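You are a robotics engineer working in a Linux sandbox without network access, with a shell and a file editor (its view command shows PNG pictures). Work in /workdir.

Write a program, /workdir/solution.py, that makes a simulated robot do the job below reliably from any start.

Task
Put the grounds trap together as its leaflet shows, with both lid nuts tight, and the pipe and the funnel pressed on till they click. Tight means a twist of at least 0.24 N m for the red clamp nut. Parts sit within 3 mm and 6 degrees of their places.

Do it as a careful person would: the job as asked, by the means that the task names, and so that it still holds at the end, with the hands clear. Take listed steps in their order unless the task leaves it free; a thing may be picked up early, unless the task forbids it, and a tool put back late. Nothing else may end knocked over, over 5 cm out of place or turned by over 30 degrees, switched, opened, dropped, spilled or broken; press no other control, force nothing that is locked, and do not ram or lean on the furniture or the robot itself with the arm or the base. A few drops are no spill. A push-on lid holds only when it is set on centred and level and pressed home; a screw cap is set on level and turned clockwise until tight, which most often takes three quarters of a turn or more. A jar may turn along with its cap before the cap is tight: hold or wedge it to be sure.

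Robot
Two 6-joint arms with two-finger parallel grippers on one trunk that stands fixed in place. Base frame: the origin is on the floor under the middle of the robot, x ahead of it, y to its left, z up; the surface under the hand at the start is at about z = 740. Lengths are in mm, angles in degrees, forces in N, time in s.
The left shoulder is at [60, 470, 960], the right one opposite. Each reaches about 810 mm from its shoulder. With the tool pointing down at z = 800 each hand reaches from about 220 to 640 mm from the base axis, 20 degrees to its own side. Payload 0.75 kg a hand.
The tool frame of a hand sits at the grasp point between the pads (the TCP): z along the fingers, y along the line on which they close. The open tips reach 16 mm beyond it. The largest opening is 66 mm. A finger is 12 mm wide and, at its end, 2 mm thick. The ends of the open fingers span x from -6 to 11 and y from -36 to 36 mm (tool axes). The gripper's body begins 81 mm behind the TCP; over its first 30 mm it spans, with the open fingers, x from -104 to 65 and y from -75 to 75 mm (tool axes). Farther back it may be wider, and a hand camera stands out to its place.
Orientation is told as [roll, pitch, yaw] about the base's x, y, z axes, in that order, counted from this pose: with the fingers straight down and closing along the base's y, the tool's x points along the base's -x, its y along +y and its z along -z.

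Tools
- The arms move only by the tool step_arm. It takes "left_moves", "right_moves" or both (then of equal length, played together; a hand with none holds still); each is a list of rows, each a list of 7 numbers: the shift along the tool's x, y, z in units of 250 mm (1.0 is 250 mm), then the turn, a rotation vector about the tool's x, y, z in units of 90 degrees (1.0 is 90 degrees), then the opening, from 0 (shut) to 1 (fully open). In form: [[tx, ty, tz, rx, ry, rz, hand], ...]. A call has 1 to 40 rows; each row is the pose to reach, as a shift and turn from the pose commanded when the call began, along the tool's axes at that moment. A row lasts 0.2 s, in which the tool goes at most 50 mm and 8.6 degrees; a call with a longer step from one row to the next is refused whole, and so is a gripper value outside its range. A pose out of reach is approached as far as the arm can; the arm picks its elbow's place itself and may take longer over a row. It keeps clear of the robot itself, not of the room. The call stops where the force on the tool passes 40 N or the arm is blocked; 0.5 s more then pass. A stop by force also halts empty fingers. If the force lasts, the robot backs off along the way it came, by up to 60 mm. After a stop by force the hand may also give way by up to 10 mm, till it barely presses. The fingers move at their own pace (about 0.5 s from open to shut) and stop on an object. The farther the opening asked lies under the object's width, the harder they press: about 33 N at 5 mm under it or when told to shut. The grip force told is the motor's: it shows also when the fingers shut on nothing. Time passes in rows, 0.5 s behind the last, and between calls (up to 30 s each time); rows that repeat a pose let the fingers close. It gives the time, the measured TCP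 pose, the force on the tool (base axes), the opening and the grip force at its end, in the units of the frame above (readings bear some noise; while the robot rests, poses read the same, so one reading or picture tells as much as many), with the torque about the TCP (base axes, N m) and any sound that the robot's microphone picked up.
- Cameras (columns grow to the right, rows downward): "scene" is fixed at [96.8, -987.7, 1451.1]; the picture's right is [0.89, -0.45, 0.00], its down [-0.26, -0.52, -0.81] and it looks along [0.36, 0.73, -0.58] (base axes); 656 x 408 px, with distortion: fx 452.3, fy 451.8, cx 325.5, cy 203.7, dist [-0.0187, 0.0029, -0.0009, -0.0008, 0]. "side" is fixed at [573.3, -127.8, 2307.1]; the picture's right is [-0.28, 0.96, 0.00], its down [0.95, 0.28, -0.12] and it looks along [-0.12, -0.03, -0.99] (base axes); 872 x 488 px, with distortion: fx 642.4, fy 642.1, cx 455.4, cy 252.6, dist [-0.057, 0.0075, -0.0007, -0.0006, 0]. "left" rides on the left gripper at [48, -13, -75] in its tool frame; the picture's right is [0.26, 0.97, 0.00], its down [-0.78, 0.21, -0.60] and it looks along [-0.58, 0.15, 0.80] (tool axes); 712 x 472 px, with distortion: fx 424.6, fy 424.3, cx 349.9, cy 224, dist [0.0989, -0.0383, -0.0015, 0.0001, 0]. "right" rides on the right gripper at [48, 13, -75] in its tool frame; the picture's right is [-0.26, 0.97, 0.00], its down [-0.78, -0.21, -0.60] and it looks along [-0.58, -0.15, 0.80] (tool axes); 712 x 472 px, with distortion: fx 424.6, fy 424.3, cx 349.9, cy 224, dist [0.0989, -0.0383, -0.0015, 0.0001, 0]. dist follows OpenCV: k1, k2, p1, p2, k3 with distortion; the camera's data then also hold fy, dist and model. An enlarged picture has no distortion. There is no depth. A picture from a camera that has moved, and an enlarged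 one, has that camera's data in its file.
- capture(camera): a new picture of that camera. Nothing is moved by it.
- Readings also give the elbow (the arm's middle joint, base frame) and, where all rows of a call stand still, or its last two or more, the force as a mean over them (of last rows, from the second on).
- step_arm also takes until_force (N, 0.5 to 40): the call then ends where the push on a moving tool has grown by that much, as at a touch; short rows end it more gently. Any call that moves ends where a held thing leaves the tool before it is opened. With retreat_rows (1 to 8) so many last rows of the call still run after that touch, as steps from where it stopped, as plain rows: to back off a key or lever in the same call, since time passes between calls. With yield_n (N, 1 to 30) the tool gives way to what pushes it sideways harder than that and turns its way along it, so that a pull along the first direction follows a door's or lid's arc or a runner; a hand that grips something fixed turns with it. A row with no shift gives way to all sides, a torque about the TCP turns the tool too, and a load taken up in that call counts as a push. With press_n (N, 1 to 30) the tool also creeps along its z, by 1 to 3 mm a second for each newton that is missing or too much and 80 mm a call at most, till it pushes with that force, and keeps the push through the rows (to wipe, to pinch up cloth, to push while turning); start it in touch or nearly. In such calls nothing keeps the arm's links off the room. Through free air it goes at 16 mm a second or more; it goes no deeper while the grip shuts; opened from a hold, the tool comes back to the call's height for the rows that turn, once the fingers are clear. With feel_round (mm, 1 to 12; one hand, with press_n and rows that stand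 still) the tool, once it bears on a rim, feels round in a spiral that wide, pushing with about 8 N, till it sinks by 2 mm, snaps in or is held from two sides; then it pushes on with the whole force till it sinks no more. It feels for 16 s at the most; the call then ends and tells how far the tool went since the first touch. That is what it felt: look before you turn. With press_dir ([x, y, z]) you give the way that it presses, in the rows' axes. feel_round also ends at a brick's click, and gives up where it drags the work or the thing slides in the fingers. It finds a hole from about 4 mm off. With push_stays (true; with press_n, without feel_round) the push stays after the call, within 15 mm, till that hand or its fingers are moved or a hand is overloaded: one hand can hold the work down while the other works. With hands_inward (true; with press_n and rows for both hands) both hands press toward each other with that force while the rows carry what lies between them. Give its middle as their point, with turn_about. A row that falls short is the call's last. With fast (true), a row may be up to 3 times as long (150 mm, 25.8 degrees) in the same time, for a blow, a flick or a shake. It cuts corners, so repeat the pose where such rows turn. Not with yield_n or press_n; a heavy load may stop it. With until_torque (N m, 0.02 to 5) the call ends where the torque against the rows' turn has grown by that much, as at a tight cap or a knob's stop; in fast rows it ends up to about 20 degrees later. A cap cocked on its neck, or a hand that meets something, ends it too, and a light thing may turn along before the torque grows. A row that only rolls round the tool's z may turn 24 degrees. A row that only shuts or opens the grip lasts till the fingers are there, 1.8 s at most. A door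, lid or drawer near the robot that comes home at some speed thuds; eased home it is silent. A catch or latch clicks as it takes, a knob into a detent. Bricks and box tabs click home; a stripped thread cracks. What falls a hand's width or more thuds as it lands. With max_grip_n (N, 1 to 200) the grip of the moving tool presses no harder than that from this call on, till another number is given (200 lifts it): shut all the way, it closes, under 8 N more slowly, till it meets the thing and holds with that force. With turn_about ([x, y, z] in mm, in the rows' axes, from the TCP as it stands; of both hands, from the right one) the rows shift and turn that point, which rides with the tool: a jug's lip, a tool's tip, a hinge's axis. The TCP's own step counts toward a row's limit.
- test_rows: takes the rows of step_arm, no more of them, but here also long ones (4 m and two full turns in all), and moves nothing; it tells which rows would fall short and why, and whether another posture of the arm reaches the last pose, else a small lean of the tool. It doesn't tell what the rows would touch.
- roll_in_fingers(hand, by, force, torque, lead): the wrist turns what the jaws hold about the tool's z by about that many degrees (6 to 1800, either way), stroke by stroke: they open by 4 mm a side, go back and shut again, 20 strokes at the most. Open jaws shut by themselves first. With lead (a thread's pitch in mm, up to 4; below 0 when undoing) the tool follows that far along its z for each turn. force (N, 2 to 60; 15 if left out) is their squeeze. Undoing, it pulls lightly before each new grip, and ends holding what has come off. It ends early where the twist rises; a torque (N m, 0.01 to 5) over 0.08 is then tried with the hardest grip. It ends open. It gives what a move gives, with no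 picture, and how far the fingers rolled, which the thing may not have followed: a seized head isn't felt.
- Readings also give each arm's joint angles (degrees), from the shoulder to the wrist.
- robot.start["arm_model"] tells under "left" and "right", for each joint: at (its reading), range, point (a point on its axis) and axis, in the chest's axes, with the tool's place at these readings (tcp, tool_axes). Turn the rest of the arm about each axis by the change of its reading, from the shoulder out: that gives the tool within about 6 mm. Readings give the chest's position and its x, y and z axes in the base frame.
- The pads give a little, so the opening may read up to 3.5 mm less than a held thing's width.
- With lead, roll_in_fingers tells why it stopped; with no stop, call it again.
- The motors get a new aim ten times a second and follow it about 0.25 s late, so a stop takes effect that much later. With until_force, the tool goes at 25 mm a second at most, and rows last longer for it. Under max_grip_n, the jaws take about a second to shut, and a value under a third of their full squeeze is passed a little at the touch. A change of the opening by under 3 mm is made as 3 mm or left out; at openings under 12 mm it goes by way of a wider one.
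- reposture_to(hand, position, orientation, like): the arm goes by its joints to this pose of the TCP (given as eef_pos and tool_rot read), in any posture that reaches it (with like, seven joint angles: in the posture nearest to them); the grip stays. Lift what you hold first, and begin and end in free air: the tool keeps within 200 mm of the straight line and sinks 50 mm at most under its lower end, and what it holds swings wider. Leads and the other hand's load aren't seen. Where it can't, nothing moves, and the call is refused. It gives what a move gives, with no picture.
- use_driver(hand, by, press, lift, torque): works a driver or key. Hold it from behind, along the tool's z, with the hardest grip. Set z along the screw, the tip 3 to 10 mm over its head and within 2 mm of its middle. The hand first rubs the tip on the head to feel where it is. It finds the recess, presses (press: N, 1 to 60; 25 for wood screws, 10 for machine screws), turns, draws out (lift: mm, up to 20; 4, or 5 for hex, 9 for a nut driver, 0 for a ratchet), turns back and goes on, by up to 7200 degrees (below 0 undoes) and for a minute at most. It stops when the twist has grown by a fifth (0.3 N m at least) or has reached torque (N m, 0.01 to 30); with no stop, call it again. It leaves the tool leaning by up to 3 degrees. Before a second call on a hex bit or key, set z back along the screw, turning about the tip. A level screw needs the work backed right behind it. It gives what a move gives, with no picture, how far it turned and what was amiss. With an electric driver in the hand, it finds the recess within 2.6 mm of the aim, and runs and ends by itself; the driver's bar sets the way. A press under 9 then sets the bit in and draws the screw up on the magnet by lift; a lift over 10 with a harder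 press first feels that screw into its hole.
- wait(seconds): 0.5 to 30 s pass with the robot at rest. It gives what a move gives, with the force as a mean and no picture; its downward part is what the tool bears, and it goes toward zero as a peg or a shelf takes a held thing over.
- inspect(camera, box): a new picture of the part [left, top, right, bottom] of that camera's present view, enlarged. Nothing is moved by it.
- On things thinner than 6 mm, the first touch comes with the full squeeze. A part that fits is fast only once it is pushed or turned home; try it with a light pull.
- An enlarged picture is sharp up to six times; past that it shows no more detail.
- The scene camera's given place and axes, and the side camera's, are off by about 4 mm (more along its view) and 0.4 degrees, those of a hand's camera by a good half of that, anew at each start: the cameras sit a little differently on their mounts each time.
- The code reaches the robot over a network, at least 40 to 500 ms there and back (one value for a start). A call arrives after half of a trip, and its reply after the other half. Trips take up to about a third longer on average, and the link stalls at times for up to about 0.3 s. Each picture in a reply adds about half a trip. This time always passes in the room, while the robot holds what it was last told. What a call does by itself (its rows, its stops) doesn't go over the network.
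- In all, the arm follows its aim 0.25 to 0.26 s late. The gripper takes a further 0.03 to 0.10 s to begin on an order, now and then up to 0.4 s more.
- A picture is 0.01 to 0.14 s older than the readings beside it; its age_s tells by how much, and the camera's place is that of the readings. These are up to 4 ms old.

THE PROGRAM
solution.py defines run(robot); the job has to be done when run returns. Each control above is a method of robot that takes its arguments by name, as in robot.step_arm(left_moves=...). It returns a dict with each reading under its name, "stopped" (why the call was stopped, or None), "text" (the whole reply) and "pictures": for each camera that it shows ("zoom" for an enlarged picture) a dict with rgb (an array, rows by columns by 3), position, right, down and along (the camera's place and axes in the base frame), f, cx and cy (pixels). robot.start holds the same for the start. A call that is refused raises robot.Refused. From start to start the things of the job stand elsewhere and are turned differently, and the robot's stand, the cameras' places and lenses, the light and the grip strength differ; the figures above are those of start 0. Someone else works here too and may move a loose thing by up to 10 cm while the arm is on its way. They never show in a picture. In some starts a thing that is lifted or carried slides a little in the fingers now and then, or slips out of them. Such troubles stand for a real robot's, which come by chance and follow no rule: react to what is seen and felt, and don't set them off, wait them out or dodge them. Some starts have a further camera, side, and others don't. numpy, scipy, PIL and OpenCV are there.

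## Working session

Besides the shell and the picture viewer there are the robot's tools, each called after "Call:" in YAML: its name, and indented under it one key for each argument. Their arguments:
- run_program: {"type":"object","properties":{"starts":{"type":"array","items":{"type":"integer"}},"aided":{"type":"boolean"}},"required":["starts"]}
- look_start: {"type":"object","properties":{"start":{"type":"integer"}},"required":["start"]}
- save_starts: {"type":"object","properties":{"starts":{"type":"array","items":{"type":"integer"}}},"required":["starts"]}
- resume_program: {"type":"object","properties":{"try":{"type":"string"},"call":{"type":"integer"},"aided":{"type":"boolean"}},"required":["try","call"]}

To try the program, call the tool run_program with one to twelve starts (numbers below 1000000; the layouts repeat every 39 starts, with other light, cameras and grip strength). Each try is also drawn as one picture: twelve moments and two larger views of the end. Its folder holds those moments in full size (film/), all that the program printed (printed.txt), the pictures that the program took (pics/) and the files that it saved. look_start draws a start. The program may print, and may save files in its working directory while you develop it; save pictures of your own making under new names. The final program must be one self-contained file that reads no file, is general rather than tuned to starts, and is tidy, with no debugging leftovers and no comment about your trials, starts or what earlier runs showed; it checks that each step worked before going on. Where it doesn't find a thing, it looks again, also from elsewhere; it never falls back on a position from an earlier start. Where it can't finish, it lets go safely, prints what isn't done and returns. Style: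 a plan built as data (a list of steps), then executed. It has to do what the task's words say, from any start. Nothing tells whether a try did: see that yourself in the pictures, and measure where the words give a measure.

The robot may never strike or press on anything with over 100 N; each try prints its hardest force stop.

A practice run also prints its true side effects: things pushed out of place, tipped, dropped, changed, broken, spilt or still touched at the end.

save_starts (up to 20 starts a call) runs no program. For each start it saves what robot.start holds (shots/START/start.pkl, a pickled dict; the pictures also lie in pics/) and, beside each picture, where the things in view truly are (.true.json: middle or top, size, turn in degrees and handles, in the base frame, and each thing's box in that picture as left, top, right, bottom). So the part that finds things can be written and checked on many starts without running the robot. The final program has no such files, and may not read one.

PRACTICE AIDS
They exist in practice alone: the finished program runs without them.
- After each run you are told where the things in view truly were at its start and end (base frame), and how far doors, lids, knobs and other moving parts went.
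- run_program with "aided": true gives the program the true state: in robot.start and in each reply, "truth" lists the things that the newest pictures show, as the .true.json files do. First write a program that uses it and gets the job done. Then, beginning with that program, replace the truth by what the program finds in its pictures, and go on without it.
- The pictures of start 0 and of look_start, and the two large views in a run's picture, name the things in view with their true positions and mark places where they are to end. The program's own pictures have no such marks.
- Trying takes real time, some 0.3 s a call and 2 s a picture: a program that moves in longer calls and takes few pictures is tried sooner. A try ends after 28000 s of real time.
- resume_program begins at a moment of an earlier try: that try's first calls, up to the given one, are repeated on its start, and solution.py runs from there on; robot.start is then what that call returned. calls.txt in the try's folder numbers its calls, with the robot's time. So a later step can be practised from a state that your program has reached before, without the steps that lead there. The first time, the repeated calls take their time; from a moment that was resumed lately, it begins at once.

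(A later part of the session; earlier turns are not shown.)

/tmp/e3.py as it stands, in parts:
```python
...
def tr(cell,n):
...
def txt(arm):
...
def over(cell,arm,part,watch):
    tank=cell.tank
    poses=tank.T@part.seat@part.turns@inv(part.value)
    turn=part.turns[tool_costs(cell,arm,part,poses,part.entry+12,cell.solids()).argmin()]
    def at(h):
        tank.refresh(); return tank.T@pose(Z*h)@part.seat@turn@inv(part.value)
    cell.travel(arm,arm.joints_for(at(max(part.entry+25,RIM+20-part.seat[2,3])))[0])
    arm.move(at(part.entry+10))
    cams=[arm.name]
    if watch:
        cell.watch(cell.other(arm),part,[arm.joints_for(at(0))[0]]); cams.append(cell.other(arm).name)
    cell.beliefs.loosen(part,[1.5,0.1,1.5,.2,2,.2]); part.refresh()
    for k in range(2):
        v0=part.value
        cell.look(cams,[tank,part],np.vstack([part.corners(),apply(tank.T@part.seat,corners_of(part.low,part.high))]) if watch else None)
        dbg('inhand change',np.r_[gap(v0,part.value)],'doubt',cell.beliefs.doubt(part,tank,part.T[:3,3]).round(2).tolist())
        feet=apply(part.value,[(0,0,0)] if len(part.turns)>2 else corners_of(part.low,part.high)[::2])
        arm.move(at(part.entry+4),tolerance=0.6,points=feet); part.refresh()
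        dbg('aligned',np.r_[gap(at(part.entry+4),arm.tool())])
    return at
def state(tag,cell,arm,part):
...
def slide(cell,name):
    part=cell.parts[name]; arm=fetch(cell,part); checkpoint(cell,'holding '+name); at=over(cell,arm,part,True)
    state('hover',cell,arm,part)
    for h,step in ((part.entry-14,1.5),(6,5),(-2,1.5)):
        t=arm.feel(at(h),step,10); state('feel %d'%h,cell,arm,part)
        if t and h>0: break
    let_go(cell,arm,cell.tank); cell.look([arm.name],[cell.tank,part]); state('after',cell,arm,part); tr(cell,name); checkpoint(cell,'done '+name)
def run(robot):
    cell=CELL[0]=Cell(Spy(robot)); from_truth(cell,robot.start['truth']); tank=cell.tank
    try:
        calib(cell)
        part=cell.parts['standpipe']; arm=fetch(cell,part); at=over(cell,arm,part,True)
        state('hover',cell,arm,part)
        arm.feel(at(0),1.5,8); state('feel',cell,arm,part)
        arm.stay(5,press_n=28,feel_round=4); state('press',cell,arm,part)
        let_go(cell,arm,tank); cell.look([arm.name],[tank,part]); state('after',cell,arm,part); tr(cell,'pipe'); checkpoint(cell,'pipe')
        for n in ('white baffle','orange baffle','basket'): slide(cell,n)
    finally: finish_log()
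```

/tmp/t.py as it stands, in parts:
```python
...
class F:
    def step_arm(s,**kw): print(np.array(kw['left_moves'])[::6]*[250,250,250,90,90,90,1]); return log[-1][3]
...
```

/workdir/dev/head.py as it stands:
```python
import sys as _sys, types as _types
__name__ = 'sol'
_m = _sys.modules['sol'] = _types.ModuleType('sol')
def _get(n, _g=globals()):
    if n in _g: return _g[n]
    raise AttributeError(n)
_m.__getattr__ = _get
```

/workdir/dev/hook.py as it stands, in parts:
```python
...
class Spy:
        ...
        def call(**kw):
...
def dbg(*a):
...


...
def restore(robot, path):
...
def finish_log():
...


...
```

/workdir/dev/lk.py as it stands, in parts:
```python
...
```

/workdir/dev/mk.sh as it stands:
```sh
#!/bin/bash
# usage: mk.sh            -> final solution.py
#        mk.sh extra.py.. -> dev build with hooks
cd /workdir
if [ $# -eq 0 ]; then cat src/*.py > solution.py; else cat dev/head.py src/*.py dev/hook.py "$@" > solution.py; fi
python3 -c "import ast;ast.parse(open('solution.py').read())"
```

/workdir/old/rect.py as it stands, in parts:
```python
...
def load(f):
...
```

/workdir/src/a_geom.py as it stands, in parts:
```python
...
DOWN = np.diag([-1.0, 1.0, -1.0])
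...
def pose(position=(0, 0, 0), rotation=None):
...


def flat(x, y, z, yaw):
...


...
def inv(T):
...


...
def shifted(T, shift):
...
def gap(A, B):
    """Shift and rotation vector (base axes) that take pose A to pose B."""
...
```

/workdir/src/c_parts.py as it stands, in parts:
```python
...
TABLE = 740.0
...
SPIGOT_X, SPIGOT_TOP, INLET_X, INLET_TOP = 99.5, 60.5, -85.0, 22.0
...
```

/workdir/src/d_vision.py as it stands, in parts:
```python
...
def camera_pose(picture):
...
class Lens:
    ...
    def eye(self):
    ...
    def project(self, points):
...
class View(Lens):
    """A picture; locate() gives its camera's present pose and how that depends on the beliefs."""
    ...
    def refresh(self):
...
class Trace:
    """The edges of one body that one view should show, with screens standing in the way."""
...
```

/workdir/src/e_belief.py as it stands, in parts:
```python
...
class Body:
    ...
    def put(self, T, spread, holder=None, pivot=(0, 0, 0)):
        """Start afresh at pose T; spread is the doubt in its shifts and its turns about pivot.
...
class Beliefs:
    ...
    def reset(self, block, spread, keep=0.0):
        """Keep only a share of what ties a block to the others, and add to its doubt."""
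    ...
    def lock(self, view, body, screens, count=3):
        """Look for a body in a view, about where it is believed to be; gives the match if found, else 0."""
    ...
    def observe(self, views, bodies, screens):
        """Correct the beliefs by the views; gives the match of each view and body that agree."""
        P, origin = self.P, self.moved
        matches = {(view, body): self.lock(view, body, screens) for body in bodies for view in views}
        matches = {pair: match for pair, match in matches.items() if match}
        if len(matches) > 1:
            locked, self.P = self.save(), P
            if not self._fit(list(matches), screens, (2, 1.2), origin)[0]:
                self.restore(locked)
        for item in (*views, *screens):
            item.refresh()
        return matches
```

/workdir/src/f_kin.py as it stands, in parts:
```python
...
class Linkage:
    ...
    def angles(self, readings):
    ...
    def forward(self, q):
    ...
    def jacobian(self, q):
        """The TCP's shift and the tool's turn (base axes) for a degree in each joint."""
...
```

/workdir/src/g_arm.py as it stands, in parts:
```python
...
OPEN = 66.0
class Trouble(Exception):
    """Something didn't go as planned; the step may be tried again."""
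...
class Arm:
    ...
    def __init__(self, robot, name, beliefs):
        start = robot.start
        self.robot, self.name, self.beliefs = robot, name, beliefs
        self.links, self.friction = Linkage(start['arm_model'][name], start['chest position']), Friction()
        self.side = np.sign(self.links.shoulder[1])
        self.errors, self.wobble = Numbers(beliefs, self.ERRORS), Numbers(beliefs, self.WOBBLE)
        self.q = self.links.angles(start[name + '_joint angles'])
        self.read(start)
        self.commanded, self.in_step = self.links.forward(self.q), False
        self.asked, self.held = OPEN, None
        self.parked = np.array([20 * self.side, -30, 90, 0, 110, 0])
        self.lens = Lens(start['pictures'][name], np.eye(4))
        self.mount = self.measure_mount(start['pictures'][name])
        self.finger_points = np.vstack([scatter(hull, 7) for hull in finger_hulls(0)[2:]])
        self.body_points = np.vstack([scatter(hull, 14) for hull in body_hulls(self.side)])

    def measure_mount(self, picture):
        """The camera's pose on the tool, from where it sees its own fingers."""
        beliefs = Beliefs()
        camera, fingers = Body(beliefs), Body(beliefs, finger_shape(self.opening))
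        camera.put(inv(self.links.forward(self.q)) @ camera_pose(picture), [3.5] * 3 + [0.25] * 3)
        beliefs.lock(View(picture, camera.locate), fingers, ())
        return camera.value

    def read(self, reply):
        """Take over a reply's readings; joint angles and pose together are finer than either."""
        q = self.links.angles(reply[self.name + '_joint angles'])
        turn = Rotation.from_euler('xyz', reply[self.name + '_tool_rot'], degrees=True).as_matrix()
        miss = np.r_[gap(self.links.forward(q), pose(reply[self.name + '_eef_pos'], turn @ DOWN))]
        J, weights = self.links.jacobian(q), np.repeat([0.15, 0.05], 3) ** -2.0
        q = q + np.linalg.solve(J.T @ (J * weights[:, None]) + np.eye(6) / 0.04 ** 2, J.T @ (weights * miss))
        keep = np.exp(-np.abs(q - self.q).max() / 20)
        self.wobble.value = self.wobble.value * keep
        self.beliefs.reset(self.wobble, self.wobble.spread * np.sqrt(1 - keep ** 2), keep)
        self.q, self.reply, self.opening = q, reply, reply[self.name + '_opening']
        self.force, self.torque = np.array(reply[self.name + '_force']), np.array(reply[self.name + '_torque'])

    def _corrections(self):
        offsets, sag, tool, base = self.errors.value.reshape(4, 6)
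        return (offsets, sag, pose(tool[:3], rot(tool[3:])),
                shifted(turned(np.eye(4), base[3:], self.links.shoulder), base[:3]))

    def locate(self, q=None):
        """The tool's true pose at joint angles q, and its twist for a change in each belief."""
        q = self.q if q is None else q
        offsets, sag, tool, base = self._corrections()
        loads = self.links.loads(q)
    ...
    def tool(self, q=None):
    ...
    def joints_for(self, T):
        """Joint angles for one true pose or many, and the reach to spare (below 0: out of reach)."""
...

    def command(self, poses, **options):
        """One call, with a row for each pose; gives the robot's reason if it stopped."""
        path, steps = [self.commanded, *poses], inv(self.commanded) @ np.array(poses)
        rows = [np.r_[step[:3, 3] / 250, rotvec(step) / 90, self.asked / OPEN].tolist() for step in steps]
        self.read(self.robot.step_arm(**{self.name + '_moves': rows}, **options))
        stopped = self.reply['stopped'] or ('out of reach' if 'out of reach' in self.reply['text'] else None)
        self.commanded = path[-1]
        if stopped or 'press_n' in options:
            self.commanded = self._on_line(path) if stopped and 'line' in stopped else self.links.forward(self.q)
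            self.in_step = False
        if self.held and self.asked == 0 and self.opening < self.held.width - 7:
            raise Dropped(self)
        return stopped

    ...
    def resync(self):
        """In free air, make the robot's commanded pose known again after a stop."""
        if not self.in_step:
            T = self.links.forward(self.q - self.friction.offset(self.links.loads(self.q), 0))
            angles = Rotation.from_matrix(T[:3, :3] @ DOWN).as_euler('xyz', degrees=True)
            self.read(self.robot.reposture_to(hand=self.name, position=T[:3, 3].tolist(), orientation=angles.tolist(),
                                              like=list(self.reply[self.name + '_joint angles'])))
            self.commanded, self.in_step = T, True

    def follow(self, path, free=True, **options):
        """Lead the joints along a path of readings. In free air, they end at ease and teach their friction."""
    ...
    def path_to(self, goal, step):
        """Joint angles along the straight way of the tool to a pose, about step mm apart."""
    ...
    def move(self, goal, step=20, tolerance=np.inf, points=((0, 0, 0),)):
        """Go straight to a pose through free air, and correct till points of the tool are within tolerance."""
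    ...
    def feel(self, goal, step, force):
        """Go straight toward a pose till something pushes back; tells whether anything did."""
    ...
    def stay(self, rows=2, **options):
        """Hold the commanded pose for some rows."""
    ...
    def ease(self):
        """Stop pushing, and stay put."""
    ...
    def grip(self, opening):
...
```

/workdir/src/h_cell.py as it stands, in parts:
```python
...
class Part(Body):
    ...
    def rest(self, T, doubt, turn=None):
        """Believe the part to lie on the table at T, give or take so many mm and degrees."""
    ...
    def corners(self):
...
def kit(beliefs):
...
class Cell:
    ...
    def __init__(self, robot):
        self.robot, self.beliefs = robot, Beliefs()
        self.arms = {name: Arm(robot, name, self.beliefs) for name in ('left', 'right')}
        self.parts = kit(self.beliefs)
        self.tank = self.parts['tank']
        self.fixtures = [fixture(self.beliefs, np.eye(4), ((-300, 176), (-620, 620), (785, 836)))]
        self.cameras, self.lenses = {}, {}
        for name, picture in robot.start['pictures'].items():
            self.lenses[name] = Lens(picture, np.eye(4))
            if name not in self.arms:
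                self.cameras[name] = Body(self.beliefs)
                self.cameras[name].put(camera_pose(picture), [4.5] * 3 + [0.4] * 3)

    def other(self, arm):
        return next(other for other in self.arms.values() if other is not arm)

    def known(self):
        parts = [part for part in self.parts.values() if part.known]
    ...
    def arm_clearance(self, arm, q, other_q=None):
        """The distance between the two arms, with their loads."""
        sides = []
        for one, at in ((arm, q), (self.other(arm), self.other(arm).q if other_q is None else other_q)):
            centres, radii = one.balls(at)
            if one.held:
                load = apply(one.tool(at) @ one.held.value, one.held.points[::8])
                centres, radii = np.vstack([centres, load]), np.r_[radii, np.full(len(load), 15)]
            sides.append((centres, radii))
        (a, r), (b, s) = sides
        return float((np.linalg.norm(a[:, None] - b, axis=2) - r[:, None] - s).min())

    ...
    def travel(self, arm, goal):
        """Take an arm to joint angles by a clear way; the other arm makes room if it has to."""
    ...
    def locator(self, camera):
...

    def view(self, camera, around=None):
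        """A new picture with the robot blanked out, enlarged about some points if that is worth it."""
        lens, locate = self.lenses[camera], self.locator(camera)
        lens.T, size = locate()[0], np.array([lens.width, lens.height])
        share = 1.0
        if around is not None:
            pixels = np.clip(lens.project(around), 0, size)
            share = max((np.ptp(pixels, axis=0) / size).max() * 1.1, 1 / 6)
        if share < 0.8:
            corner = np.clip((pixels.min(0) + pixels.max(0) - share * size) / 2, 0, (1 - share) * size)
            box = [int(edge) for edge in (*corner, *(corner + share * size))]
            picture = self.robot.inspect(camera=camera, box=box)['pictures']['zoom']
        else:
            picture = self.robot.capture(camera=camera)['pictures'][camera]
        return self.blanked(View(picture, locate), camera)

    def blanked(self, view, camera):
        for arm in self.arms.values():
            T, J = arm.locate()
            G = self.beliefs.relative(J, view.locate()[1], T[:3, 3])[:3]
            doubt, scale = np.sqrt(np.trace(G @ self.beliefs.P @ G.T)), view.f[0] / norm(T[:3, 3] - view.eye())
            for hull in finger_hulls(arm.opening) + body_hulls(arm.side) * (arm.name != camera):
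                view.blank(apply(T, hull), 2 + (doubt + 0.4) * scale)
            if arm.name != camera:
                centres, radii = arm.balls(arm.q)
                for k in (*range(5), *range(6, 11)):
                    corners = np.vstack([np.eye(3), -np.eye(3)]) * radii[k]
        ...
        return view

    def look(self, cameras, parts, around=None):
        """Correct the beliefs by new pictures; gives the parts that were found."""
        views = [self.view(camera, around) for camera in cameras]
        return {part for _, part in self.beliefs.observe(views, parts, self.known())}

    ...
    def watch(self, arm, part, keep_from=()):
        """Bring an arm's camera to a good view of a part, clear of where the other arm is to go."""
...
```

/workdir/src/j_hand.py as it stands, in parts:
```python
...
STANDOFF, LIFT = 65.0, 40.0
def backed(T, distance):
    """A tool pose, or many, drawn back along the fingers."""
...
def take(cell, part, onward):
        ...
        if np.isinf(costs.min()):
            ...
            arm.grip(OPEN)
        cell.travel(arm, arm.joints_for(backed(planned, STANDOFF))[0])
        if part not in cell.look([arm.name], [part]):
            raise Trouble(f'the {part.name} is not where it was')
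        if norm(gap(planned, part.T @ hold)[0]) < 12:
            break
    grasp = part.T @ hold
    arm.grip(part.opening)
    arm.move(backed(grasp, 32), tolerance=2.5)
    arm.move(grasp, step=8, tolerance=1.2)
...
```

View /workdir/v/a.png

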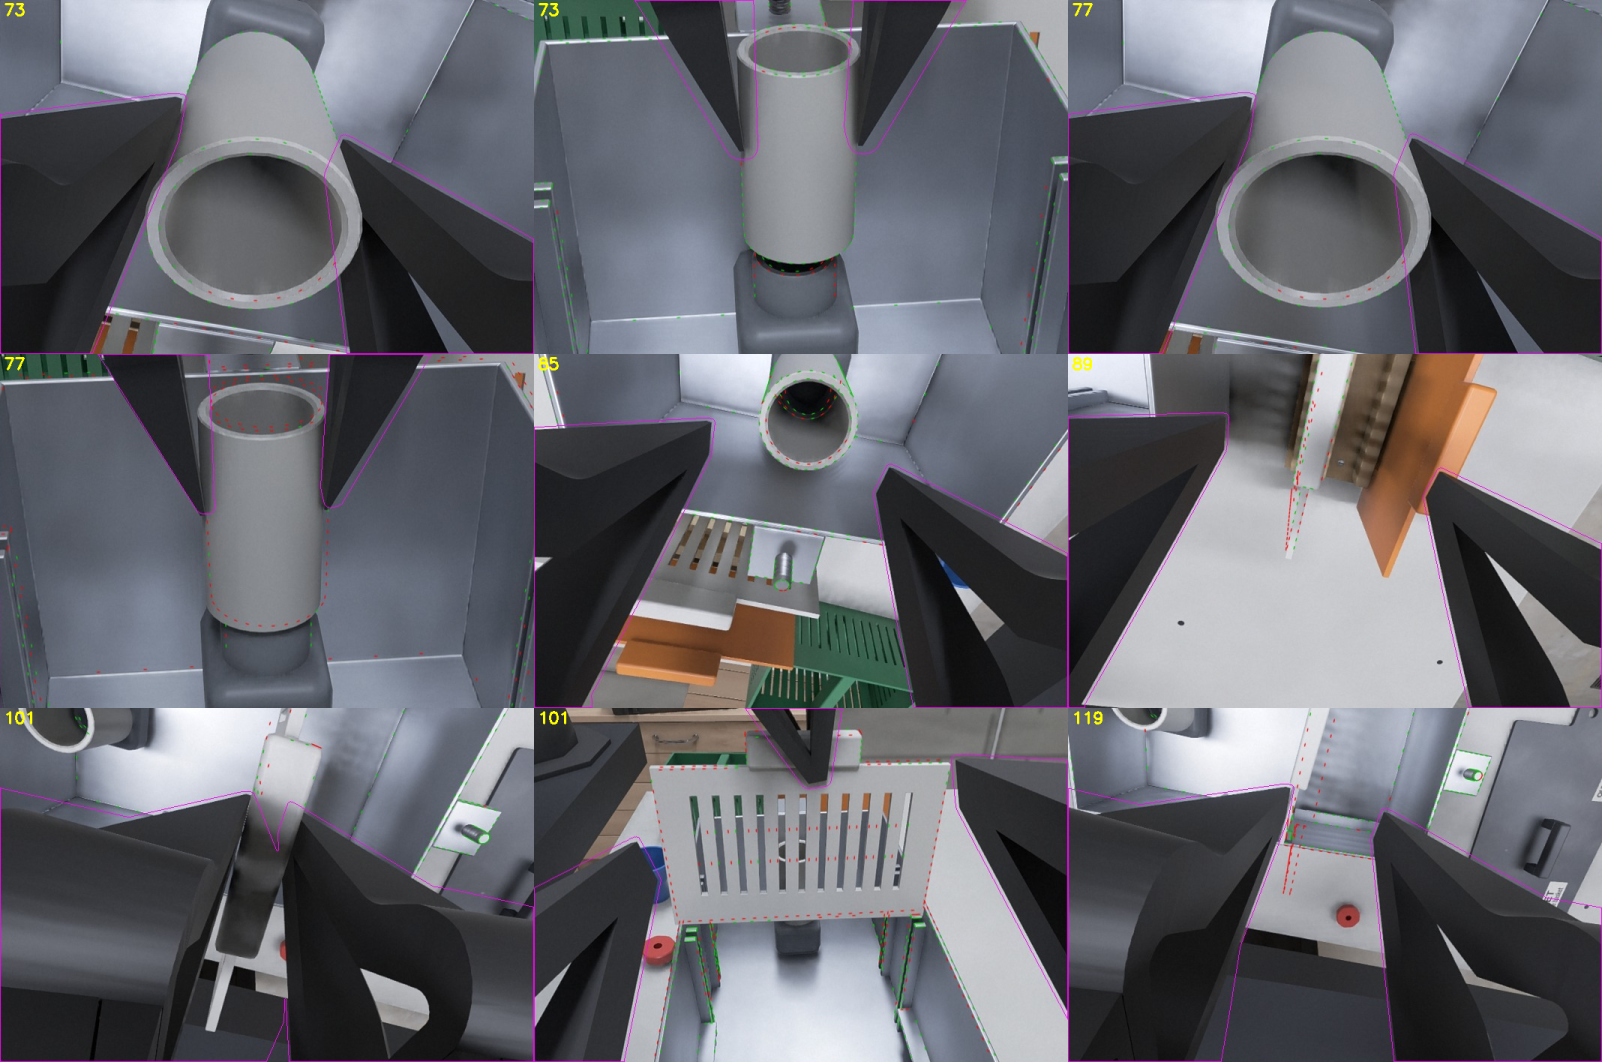

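```bash
cd /workdir && python3 - <<'E'
import pickle,glob,numpy as np
np.set_printoptions(precision=2,suppress=True,linewidth=200)
log,fr=pickle.load(open(glob.glob('runs/017*/log.pkl')[0],'rb'))
for n,name,kw,r in log:
    if (70<=n<=79 or 98<=n<=109) and 'right_eef_pos' in r: print(n,r['time'],r['right_eef_pos'],r['right_joint angles'],list(kw))
E
ls runs/017*/pics | sed -n '20,30p'; cat runs/017*/pics/*zoom*.json | tail -c 400
```

```text
70 252.2 [430.7, -71.8, 975.8] [28.3, 30.0, 0.0, 103.4, 108.9, 68.0, 28.3] ['right_moves']
71 253.0 [431.7, -72.6, 975.6] [28.1, 30.0, 0.0, 103.3, 108.7, 68.0, 28.5] ['right_moves']
74 255.7 [432.4, -72.5, 977.2] [28.1, 30.0, 0.0, 103.1, 108.7, 68.0, 28.5] ['left_moves']
75 257.1 [432.5, -72.4, 977.7] [28.1, 30.0, 0.0, 103.1, 108.7, 68.0, 28.5] ['left_moves']
78 259.1 [433.0, -72.2, 978.0] [28.1, 30.0, 0.0, 103.0, 108.7, 68.0, 28.5] ['left_moves']
79 263.7 [433.4, -72.3, 979.1] [28.1, 29.9, 0.0, 102.9, 108.7, 68.0, 28.5] ['left_moves', 'until_force']
98 316.9 [433.4, -71.9, 979.4] [28.1, 30.0, 0.0, 102.8, 108.8, 68.2, 28.5] ['left_moves']
99 319.1 [441.3, -115.4, 1025.7] [22.2, 22.6, 0.0, 104.4, 102.3, 70.7, 36.3] ['right_moves']
102 321.6 [441.4, -115.2, 1026.2] [22.2, 22.6, 0.0, 104.3, 102.3, 70.7, 36.3] ['left_moves']
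103 323.1 [441.5, -115.1, 1026.6] [22.2, 22.6, 0.0, 104.2, 102.3, 70.7, 36.3] ['left_moves']
104 324.5 [441.6, -115.0, 1026.8] [22.2, 22.6, 0.0, 104.2, 102.3, 70.7, 36.3] ['left_moves']
105 326.0 [441.6, -114.9, 1027.0] [22.3, 22.6, 0.0, 104.2, 102.3, 70.6, 36.3] ['left_moves']
106 327.4 [441.6, -114.8, 1027.1] [22.3, 22.6, 0.0, 104.1, 102.3, 70.6, 36.3] ['left_moves']
107 328.9 [441.6, -114.8, 1027.0] [22.3, 22.6, 0.0, 104.1, 102.3, 70.6, 36.3] ['left_moves']
027_right.png
032_right.json
032_right.png
037_right.json
037_right.png
044_left.json
044_left.png
066_left.json
066_left.png
083_left.json
083_left.png
_s": 0.125}{"position": [441.2, -188.8, 1078.4], "right": [1.0, -0.0082, 0.004], "down": [-0.002, -0.6258, -0.78], "along": [0.0089, 0.78, -0.6258], "f": 658.5, "cx": 362.3, "cy": 274.4, "age_s": 0.109}{"position": [441.8, -187.9, 1079.8], "right": [0.9999, -0.0076, 0.0081], "down": [0.0017, -0.6249, -0.7807], "along": [0.011, 0.7807, -0.6248], "f": 668.9, "cx": 362.4, "cy": 272.8, "age_s": 0.135}
```

```bash
cd /workdir && python3 - <<'E'
s=open('src/g_arm.py').read()
s=s.replace('''        self.mount = self.measure_mount(start['pictures'][name])
''','''        self.told_mount = inv(self.links.forward(self.q)) @ camera_pose(start['pictures'][name])
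        self.mount = self.measure_mount(start['pictures'][name])
''')
s=s.replace("camera.put(inv(self.links.forward(self.q)) @ camera_pose(picture), [3.5] * 3 + [0.25] * 3)","camera.put(self.told_mount, [3.5] * 3 + [0.25] * 3)")
a=s.index("    def read(self, reply)"); b=s.index("    def _corrections")
s=s[:a]+'''    def read(self, reply):
        """Take over a reply's readings."""
        turn = Rotation.from_euler('xyz', reply[self.name + '_tool_rot'], degrees=True).as_matrix()
        self._moved_to(self.links.angles(reply[self.name + '_joint angles']), 0.04,
                       pose(reply[self.name + '_eef_pos'], turn @ DOWN))
        self.reply, self.opening = reply, reply[self.name + '_opening']
        self.force, self.torque = np.array(reply[self.name + '_force']), np.array(reply[self.name + '_torque'])

    def read_picture(self, picture):
        """Take over the pose that a picture of this arm's camera was made from; the joints creep at rest."""
        self._moved_to(self.q, 1.0, camera_pose(picture) @ inv(self.told_mount))

    def _moved_to(self, q, spread, T):
        """Joint angles and the tool's pose together are finer than either."""
        miss = np.r_[gap(self.links.forward(q), T)]
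        J, weights = self.links.jacobian(q), np.repeat([0.15, 0.05], 3) ** -2.0
        q = q + np.linalg.solve(J.T @ (J * weights[:, None]) + np.eye(6) / spread ** 2, J.T @ (weights * miss))
        keep = np.exp(-np.abs(q - self.q).max() / 20)
        self.q, self.wobble.value = q, self.wobble.value * keep
        self.beliefs.reset(self.wobble, self.wobble.spread * np.sqrt(1 - keep ** 2), keep)

'''+s[b:]
s=s.replace("        self.read(self.robot.step_arm(**{self.name + '_moves': rows}, **options))\n","        self.call(self.robot.step_arm, **{self.name + '_moves': rows}, **options)\n")
s=s.replace('''            self.read(self.robot.reposture_to(hand=self.name, position=T[:3, 3].tolist(), orientation=angles.tolist(),
                                              like=list(self.reply[self.name + '_joint angles'])))
''','''            self.call(self.robot.reposture_to, hand=self.name, position=T[:3, 3].tolist(),
                      orientation=angles.tolist(), like=list(self.reply[self.name + '_joint angles']))
''')
s=s.replace('''    def command(self, poses''','''    def call(self, control, **arguments):
        reply = control(**arguments)
        for arm in (self, self.other):
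            arm.read(reply)

    def command(self, poses''')
s=s.replace("self.asked, self.held = OPEN, None","self.asked, self.held, self.other = OPEN, None, None")
open('src/g_arm.py','w').write(s)
s=open('src/h_cell.py').read()
s=s.replace('''    def other(self, arm):
        return next(other for other in self.arms.values() if other is not arm)

''','')
s=s.replace("self.other(arm)","arm.other")
s=s.replace("        self.parts = kit(self.beliefs)\n","        for arm, other in itertools.permutations(self.arms.values()):\n            arm.other = other\n        self.parts = kit(self.beliefs)\n")
a=s.index("    def view(self, camera"); b=s.index("    def blanked(")
s=s[:a]+'''    def picture(self, camera, around):
        """A new picture, enlarged about some points if that is worth it."""
        lens, share = self.lenses[camera], 1.0
        lens.T, size = self.locator(camera)()[0], np.array([lens.width, lens.height])
        if around is not None:
            pixels = np.clip(lens.project(around), 0, size)
            share = max((np.ptp(pixels, axis=0) / size).max() * 1.1, 1 / 6)
        if share < 0.8:
            corner = np.clip((pixels.min(0) + pixels.max(0) - share * size) / 2, 0, (1 - share) * size)
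            box = [int(edge) for edge in (*corner, *(corner + share * size))]
            picture = self.robot.inspect(camera=camera, box=box)['pictures']['zoom']
        else:
            picture = self.robot.capture(camera=camera)['pictures'][camera]
        if camera in self.arms:
            self.arms[camera].read_picture(picture)
        return picture

    def views(self, cameras, around=None):
        """New views from the cameras, with the robot blanked out."""
        pictures = {camera: self.picture(camera, around) for camera in cameras}
        return [self.blanked(View(picture, self.locator(camera)), camera) for camera, picture in pictures.items()]

'''+s[b:]
s=s.replace("        views = [self.view(camera, around) for camera in cameras]\n        return {part for _, part in self.beliefs.observe(views, parts, self.known())}","        return {part for _, part in self.beliefs.observe(self.views(cameras, around), parts, self.known())}")
open('src/h_cell.py','w').write(s)
s=open('src/e_belief.py').read()
s=s.replace('''        matches = {(view, body): self.lock(view, body, screens) for body in bodies for view in views}
''','''        matches = {(view, body): self.lock(view, body, screens) for body in bodies
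                   for view in sorted(views, key=lambda view: -Trace(view, body, screens).seen)}
''')
open('src/e_belief.py','w').write(s)
s=open('src/j_hand.py').read()
s=s.replace('''        cell.travel(arm, arm.joints_for(backed(planned, STANDOFF))[0])
        if part not in cell.look([arm.name], [part]):
            raise Trouble(f'the {part.name} is not where it was')
''','''        edge_on = 'baffle' in part.name
        if edge_on:
            cell.watch(arm, part)
        else:
            cell.travel(arm, arm.joints_for(backed(planned, STANDOFF))[0])
        if part not in cell.look([arm.name], [part], part.corners() if edge_on else None):
            raise Trouble(f'the {part.name} is not where it was')
''')
s=s.replace('''    arm.grip(part.opening)
    arm.move(backed(grasp, 32)''','''    if edge_on:
        cell.travel(arm, arm.joints_for(backed(grasp, STANDOFF))[0])
    arm.grip(part.opening)
    arm.move(backed(grasp, 32)''')
open('src/j_hand.py','w').write(s)
s=open('/tmp/e3.py').read()
s=s.replace("cell.other(arm)","arm.other")
s=s.replace("        arm.stay(5,press_n=28,feel_round=4); state('press',cell,arm,part)\n","        press(cell,arm,part)\n")
s='''
def press(cell,arm,part):
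    T=arm.tool()
    for k in range(1,14):
        s=arm.follow(arm.joints_for([shifted(T,-Z*1.5*k)])[0],free=False); state('press %d'%k,cell,arm,part)
        if s or arm.force[2]>32 or 'click' in arm.reply['text']: break
'''+s
open('/tmp/e3.py','w').write(s)
E
dev/mk.sh /tmp/e3.py
```

```text
(no output)
```

Call:
run_program:
  starts: [2]
  aided: true

```text
start 2: the program crashed; ended at 433 s after 172 calls; force stops 0; side effects: none; picture: runs/018_start2/film.png
truly, at the start (base frame, mm): grounds trap tank middle [438.0, 85.0, 813.0], turned 95.0 degrees; white baffle middle [470.0, 297.0, 811.0], turned -90.0 degrees; orange baffle middle [470.0, 354.0, 811.0], turned -90.0 degrees; strainer basket middle [321.0, 461.0, 780.0], turned -92.0 degrees; trap lid middle [398.0, -271.0, 758.0], turned 9.0 degrees; white standpipe middle [254.0, 65.0, 759.0], turned 101.0 degrees; red clamp nut middle [237.0, -54.0, 748.0], turned -29.0 degrees; red clamp nut middle [294.0, 168.0, 748.0], turned -50.0 degrees; blue inlet funnel middle [264.0, 274.0, 765.0], turned 59.0 degrees
truly, at the end (base frame, mm): grounds trap tank middle [438.0, 85.0, 813.0], turned 95.0 degrees; white baffle middle [439.0, 71.0, 806.0], turned 95.0 degrees; orange baffle middle [435.0, 134.0, 807.0], turned -85.0 degrees; strainer basket middle [378.0, 478.0, 780.0], turned -92.0 degrees; trap lid middle [398.0, -271.0, 758.0], turned 9.0 degrees; white standpipe middle [430.0, 184.0, 819.0], turned 172.0 degrees; red clamp nut middle [237.0, -54.0, 748.0], turned -29.0 degrees; red clamp nut middle [294.0, 168.0, 748.0], turned -50.0 degrees; blue inlet funnel middle [264.0, 274.0, 765.0], turned 59.0 degrees; trap leaflet middle [753.0, -205.0, 873.0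], turned -93.0 degrees
Traceback (most recent call last):
  File "solution.py", line 1750, in run
    for n in ('white baffle','orange baffle','basket'): slide(cell,n)
                                                        ~~~~~^^^^^^^^
  File "solution.py", line 1735, in slide
    part=cell.parts[name]; arm=fetch(cell,part); checkpoint(cell,'holding '+name); at=over(cell,arm,part,True)
                               ~~~~~^^^^^^^^^^^
  File "solution.py", line 1533, in fetch
    return take(cell, part, goal)
  File "solution.py", line 1457, in take
    raise Trouble(f'the {part.name} is not where it was')
sol.Trouble: the basket is not where it was
```

```bash
cd /workdir/runs/018* && tail -n +24 dbg.txt | cut -c1-250
```

```text
[74] look 0.5s tank 0.60(225),0.68(881) d0.2/0.1 | standp 0.73(239),0.73(224) d0.3/0.2
[74] inhand change [ 0.3  0.2 -0.5 -0.1 -0.   0. ] doubt [0.18, 0.32, 0.28, 0.18, 0.17, 0.64]
[77] aligned [ 0.2  0.1  0.1  0.1 -0.1  0. ]
[79] look 0.2s tank 0.62(164),0.72(689) d0.1/0.0 | standp 0.69(239),0.71(253) d0.1/0.1
[79] inhand change [ 0.  -0.  -0.1  0.  -0.   0. ] doubt [0.15, 0.25, 0.22, 0.13, 0.12, 0.64]
[84] aligned [-0.1  0.3 -0.2  0.1  0.1 -0.2]
[84] hover rel [ 0.4  0.2 27.3] tilt 0.2 yaw -0.2 F [ 1.7 -1.4 -0.3] open 36.8 []
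[85] feel rel [-0.1 -0.1  6.3] tilt 0.3 yaw -0.1 F [0.2 1.  3.3] open 36.8 ["stopped in row 19 (left hand): the force on the tool changed by as much as was asked; the commanded pose now lies on the row's line, as far along as the tool got"]
[86] press 1 rel [-0.1 -0.1  6.2] tilt 0.3 yaw -0.0 F [ 1.  -0.4 -0.2] open 36.8 []
[87] press 2 rel [ 0.1 -0.2  6.2] tilt 0.3 yaw -0.2 F [ 0.  -1.   2.1] open 36.8 []
[88] press 3 rel [-0.  -0.2  6.3] tilt 0.3 yaw -0.3 F [ 1.4 -0.3  2.5] open 36.8 []
[89] press 4 rel [-0.5 -0.7  6.2] tilt 0.4 yaw -0.4 F [0.4 1.1 8.2] open 36.8 []
[90] press 5 rel [-0.7 -1.   6. ] tilt 0.6 yaw -0.4 F [-0.1  0.7  8.5] open 36.8 []
[91] press 6 rel [-0.9 -1.1  6.1] tilt 0.7 yaw -0.3 F [-1.5  1.  10.4] open 36.8 []
[92] press 7 rel [-0.9 -1.4  6. ] tilt 0.9 yaw -0.2 F [-1.4 -0.2 12.8] open 36.8 []
[93] press 8 rel [-0.8 -1.6  5.9] tilt 0.9 yaw -0.2 F [-2.   2.5 11.4] open 36.8 []
[94] press 9 rel [-1.  -1.6  5.8] tilt 1.0 yaw -0.1 F [-3.4  4.8 15.1] open 36.8 []
[95] press 10 rel [-1.1 -1.7  5.7] tilt 1.1 yaw -0.0 F [-5.3  4.8 17.8] open 36.8 []
[96] press 11 rel [-1.3 -1.9  5.7] tilt 1.2 yaw -0.1 F [-7.8  5.5 19.3] open 36.8 []
[97] press 12 rel [-1.3 -1.9  5.6] tilt 1.3 yaw -0.1 F [-7.4  6.2 20.5] open 36.8 []
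[98] press 13 rel [-1.3 -1.8  5.6] tilt 1.3 yaw -0.0 F [-8.9  6.5 22.4] open 36.8 []
[103] look 0.3s tank 0.59(766) d0.0/0.0 | standp 0.58(333) d0.5/1.1
[103] after rel [-0.4 -1.   5.9] tilt 0.2 yaw -0.1 F [ 0.5  0.2 -0.5] open 54.8 []
[104] truth white standpipe [430.0, 184.0, 819.0] 172.0 180 [784.0, 854.0] tank [438.0, 85.0, 813.0] 95.0
[104] == checkpoint pipe t=296 pics 17
[106] look 0.2s white  0.42(427) d8.2/4.9
[110] grasp white baffle left 2 0 miss [-0.  -0.2 -1.1  0.   0.1 -0. ] F [ 0.1 -1.  -0.4] cost 7.567692717983122
[111] shut 12.2 F [-1.5  0.8  0.3] moved [-0.1 -0.2 -1.   0.1  0.2 -0. ]
[112] lifted 12.2 F [ 3.5 -2.2 -0.8]
[112] == checkpoint holding white baffle t=314 pics 18
[117] look 0.8s tank 0.78(647),0.55(1575) d0.0/0.0 | white  0.00(114),0.00(986) d0.3/0.0
[117] inhand change [0. 0. 0. 0. 0. 0.] doubt [4.74, 1.37, 1.74, 0.67, 2.33, 0.64]
[123] aligned [-0.4  0.   0.5 -0.1  0.1  0.2]
[125] look 0.5s tank 0.79(646),0.54(1568) d0.0/0.0 | white  0.00(114),0.46(991) d4.9/2.4
[125] inhand change [-1.6 -4.3 -1.5  2.  -0.5  1. ] doubt [0.21, 0.47, 0.3, 0.17, 0.11, 0.2]
[127] aligned [-0.2  0.6  1.1 -0.1 -0.   0. ]
[127] hover rel [  0.5   0.1 129.1] tilt 0.1 yaw 0.0 F [-0.5  1.2 -0.6] open 12.2 []
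[128] feel 110 rel [ -0.4  -0.3 110.1] tilt 0.1 yaw 0.1 F [ 0.3 -0.2  0.1] open 12.2 []
[129] feel 6 rel [ 0.6 -0.9  7.2] tilt 0.2 yaw 0.0 F [-1.4 -0.7  1.3] open 12.2 []
[130] feel -2 rel [ 0.6 -1.   2.4] tilt 0.3 yaw 0.0 F [-1.1  0.1  5.3] open 12.2 ["stopped in row 7 (left hand): the force on the tool changed by as much as was asked; the commanded pose now lies on the row's line, as far along as the tool got"]
[135] look 0.3s tank 0.67(646) d0.1/0.0 | white  0.46(374) d5.5/2.6
[135] after rel [-2.5  0.5  5.6] tilt 1.9 yaw -0.6 F [-0.6  0.9 -0.3] open 29.0 []
[136] truth white baffle [439.0, 71.0, 806.0] 95.0 0 [747.0, 866.0] tank [438.0, 85.0, 813.0] 95.0
[136] == checkpoint done white baffle t=356 pics 24
[139] look 0.2s orange 0.77(697) d4.6/2.8
[144] grasp orange baffle left 0 0 miss [ 0.1 -0.2  0.5  0.  -0.  -0. ] F [1.7 1.  0.3] cost 8.811800740542354
[145] shut 12.2 F [-1.5  0.5  0.4] moved [-0.3 -0.3  0.8  0.   0.1  0. ]
[146] lifted 12.2 F [ 1.6  0.4 -1.3]
[146] == checkpoint holding orange baffle t=384 pics 25
[150] look 0.4s tank 0.72(890),0.54(1139) d0.1/0.0 | orange 0.50(100),0.80(710) d3.0/1.4
[150] inhand change [ 0.3  3.1 -0.1 -1.4 -0.2 -0.1] doubt [0.2, 0.29, 0.25, 0.14, 0.09, 0.22]
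[153] aligned [-0.1  0.1  0.  -0.1  0.1  0.2]
[155] look 0.3s tank 0.67(838),0.55(1022) d0.1/0.0 | orange 0.59(91),0.63(699) d0.2/0.0
[155] inhand change [-0.1  0.1  0.  -0.  -0.   0. ] doubt [0.16, 0.23, 0.22, 0.1, 0.07, 0.16]
[160] aligned [-0.  -0.1 -0.4 -0.  -0.   0.1]
[160] hover rel [ -0.2  -0.  127.6] tilt 0.0 yaw -179.9 F [ 2.2 -1.7  0.3] open 12.2 []
[161] feel 110 rel [  0.2  -0.3 109.2] tilt 0.0 yaw 179.9 F [ 1.3 -1.5  2.1] open 12.2 []
[162] feel 6 rel [ 0.1 -0.4  5.8] tilt 0.1 yaw 180.0 F [ 0.7 -0.1  1.4] open 12.2 []
[163] feel -2 rel [-0.2 -1.   2.1] tilt 0.3 yaw -180.0 F [-1.4  1.8  3.7] open 12.2 ["stopped in row 8 (left hand): the force on the tool changed by as much as was asked; the commanded pose now lies on the row's line, as far along as the tool got"]
[168] look 0.2s tank 0.62(1008) d0.0/0.0 | orange 0.45(258) d3.5/1.9
[168] after rel [ 3.3 -0.6  2.1] tilt 1.4 yaw 178.9 F [ 0.6 -1.5  0.3] open 29.2 []
[169] truth orange baffle [435.0, 134.0, 807.0] -85.0 0 [747.0, 866.0] tank [438.0, 85.0, 813.0] 95.0
[169] == checkpoint done orange baffle t=422 pics 31
[172] look 0.0s basket 0.00(0) d0.0/0.0
```

```bash
cd /workdir && python3 dev/lk.py 018 106 125 139
```

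```text
(no output)
```

View /workdir/v/a.png

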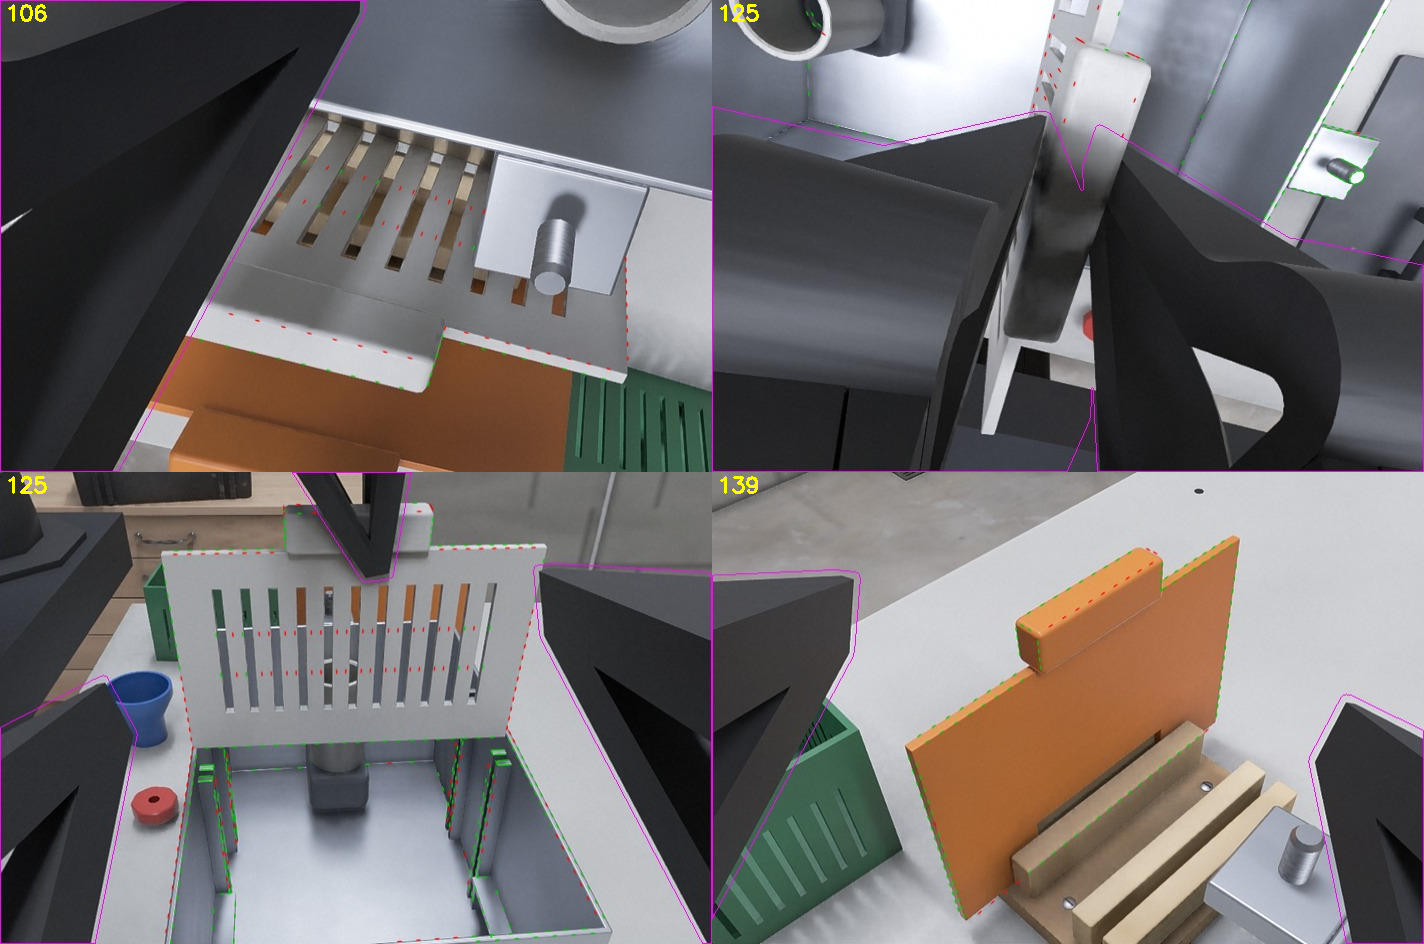

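```bash
cd /workdir && python3 - <<'E'
s=open('/tmp/e3.py').read()
open('/tmp/e5.py','w').write(s[:s.index('def run(robot)')]+'''
def run(robot):
    cell=restore(robot,'/workdir/runs/018_start2/cp_169.pkl'); tank=cell.tank
    try:
        part=cell.parts['standpipe']; arm=cell.arms['left']; part.refresh()
        T=tank.T@pose((SPIGOT_X,0,44+56),DOWN)
        cell.travel(arm,arm.joints_for(shifted(T,Z*75))[0]); arm.grip(55); arm.move(shifted(T,Z*35),tolerance=1.5); arm.move(T,8,1); arm.grip(0)
        def st(tag): dbg(tag,np.r_[gap(T,arm.tool())],'F',arm.force,txt(arm))
        st('gripped')
        for n in (12,20,30):
            arm.stay(12,press_n=n); st('press_n %d'%n)
        arm.ease(); st('eased'); tr(cell,'pipe')
        arm.feel(shifted(arm.tool(),Z*6),1,6); st('pull'); arm.ease(); tr(cell,'pipe')
        arm.grip(55); arm.follow(arm.path_to(backed(arm.tool(),75),8),free=False); arm.resync()
        cell.parts['basket'].rest(flat(378,478,TABLE,-92),3,2)
        slide(cell,'basket')
        slide(cell,'lid')
    finally: finish_log()
''')
s=open('/tmp/e5.py').read()
s=s.replace("for h,step in ((part.entry-14,1.5),(6,5),(-2,1.5)):","for h,step in ((part.entry-14,1.5),(6,5),(-2,1.5))[2*(name=='lid'):]:")
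open('/tmp/e5.py','w').write(s)
E
dev/mk.sh /tmp/e5.py
```

```text
(no output)
```

Call:
resume_program:
  try: "018_start2"
  call: 169
  aided: true

```text
start 2: the program crashed; ended at 467 s after 20 calls; force stops 0; side effects: none; picture: runs/019_start2/film.png
truly, at the start (base frame, mm): grounds trap tank middle [438.0, 85.0, 813.0], turned 95.0 degrees; white baffle middle [470.0, 297.0, 811.0], turned -90.0 degrees; orange baffle middle [470.0, 354.0, 811.0], turned -90.0 degrees; strainer basket middle [321.0, 461.0, 780.0], turned -92.0 degrees; trap lid middle [398.0, -271.0, 758.0], turned 9.0 degrees; white standpipe middle [254.0, 65.0, 759.0], turned 101.0 degrees; red clamp nut middle [237.0, -54.0, 748.0], turned -29.0 degrees; red clamp nut middle [294.0, 168.0, 748.0], turned -50.0 degrees; blue inlet funnel middle [264.0, 274.0, 765.0], turned 59.0 degrees
truly, at the end (base frame, mm): grounds trap tank middle [439.0, 85.0, 813.0], turned 95.0 degrees; white baffle middle [439.0, 71.0, 806.0], turned 95.0 degrees; orange baffle middle [435.0, 134.0, 807.0], turned -85.0 degrees; strainer basket middle [321.0, 461.0, 780.0], turned -92.0 degrees; trap lid middle [398.0, -271.0, 758.0], turned 9.0 degrees; white standpipe middle [430.0, 184.0, 819.0], turned 170.0 degrees; red clamp nut middle [237.0, -54.0, 748.0], turned -29.0 degrees; red clamp nut middle [294.0, 168.0, 748.0], turned -50.0 degrees; blue inlet funnel middle [264.0, 274.0, 765.0], turned 59.0 degrees; trap leaflet middle [753.0, -205.0, 873.0], turned -93.0 degrees
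Traceback (most recent call last):
  File "solution.py", line 1756, in run
    slide(cell,'basket')
    ~~~~~^^^^^^^^^^^^^^^
  File "solution.py", line 1735, in slide
    part=cell.parts[name]; arm=fetch(cell,part); checkpoint(cell,'holding '+name); at=over(cell,arm,part,True)
                               ~~~~~^^^^^^^^^^^
  File "solution.py", line 1533, in fetch
    return take(cell, part, goal)
  File "solution.py", line 1457, in take
    raise Trouble(f'the {part.name} is not where it was')
sol.Trouble: the basket is not where it was
```

```bash
cd /workdir/runs/019* && cat dbg.txt | cut -c1-250
```

```text
[169] restored left [0.3 0.  0.2] 0.0
[169] restored right [ 0.1 -0.2  0.4] 0.0
[174] gripped [-0.6  0.2 -1.  -0.   0.1  0.1] F [ 0.  -0.1 -0.7] []
[175] press_n 12 [ 0.8 -0.1 -1.6 -0.5 -0.4  0.3] F [-3.2  2.5 10.2] []
[176] press_n 20 [ 1.  -0.  -1.9 -0.6 -0.6  0.3] F [-6.8  6.7 20. ] []
[177] press_n 30 [  2.   -9.3 -27.3  -1.9  -1.8   0.1] F [-7.9  1.3 21.1] []
[178] eased [  2.   -9.5 -27.5  -1.9  -1.8   0.1] F [-13.    5.   10.7] []
[179] truth white standpipe [430.0, 184.0, 819.0] 171.0 180 [784.0, 854.0] tank [439.0, 85.0, 813.0] 95.0
[180] pull [  1.8  -9.7 -27.4  -2.   -1.6   0. ] F [-3.6 -1.6 -0.1] []
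[182] truth white standpipe [430.0, 184.0, 819.0] 170.0 180 [784.0, 854.0] tank [439.0, 85.0, 813.0] 95.0
[189] look 0.0s basket 0.00(0) d0.0/0.0
```

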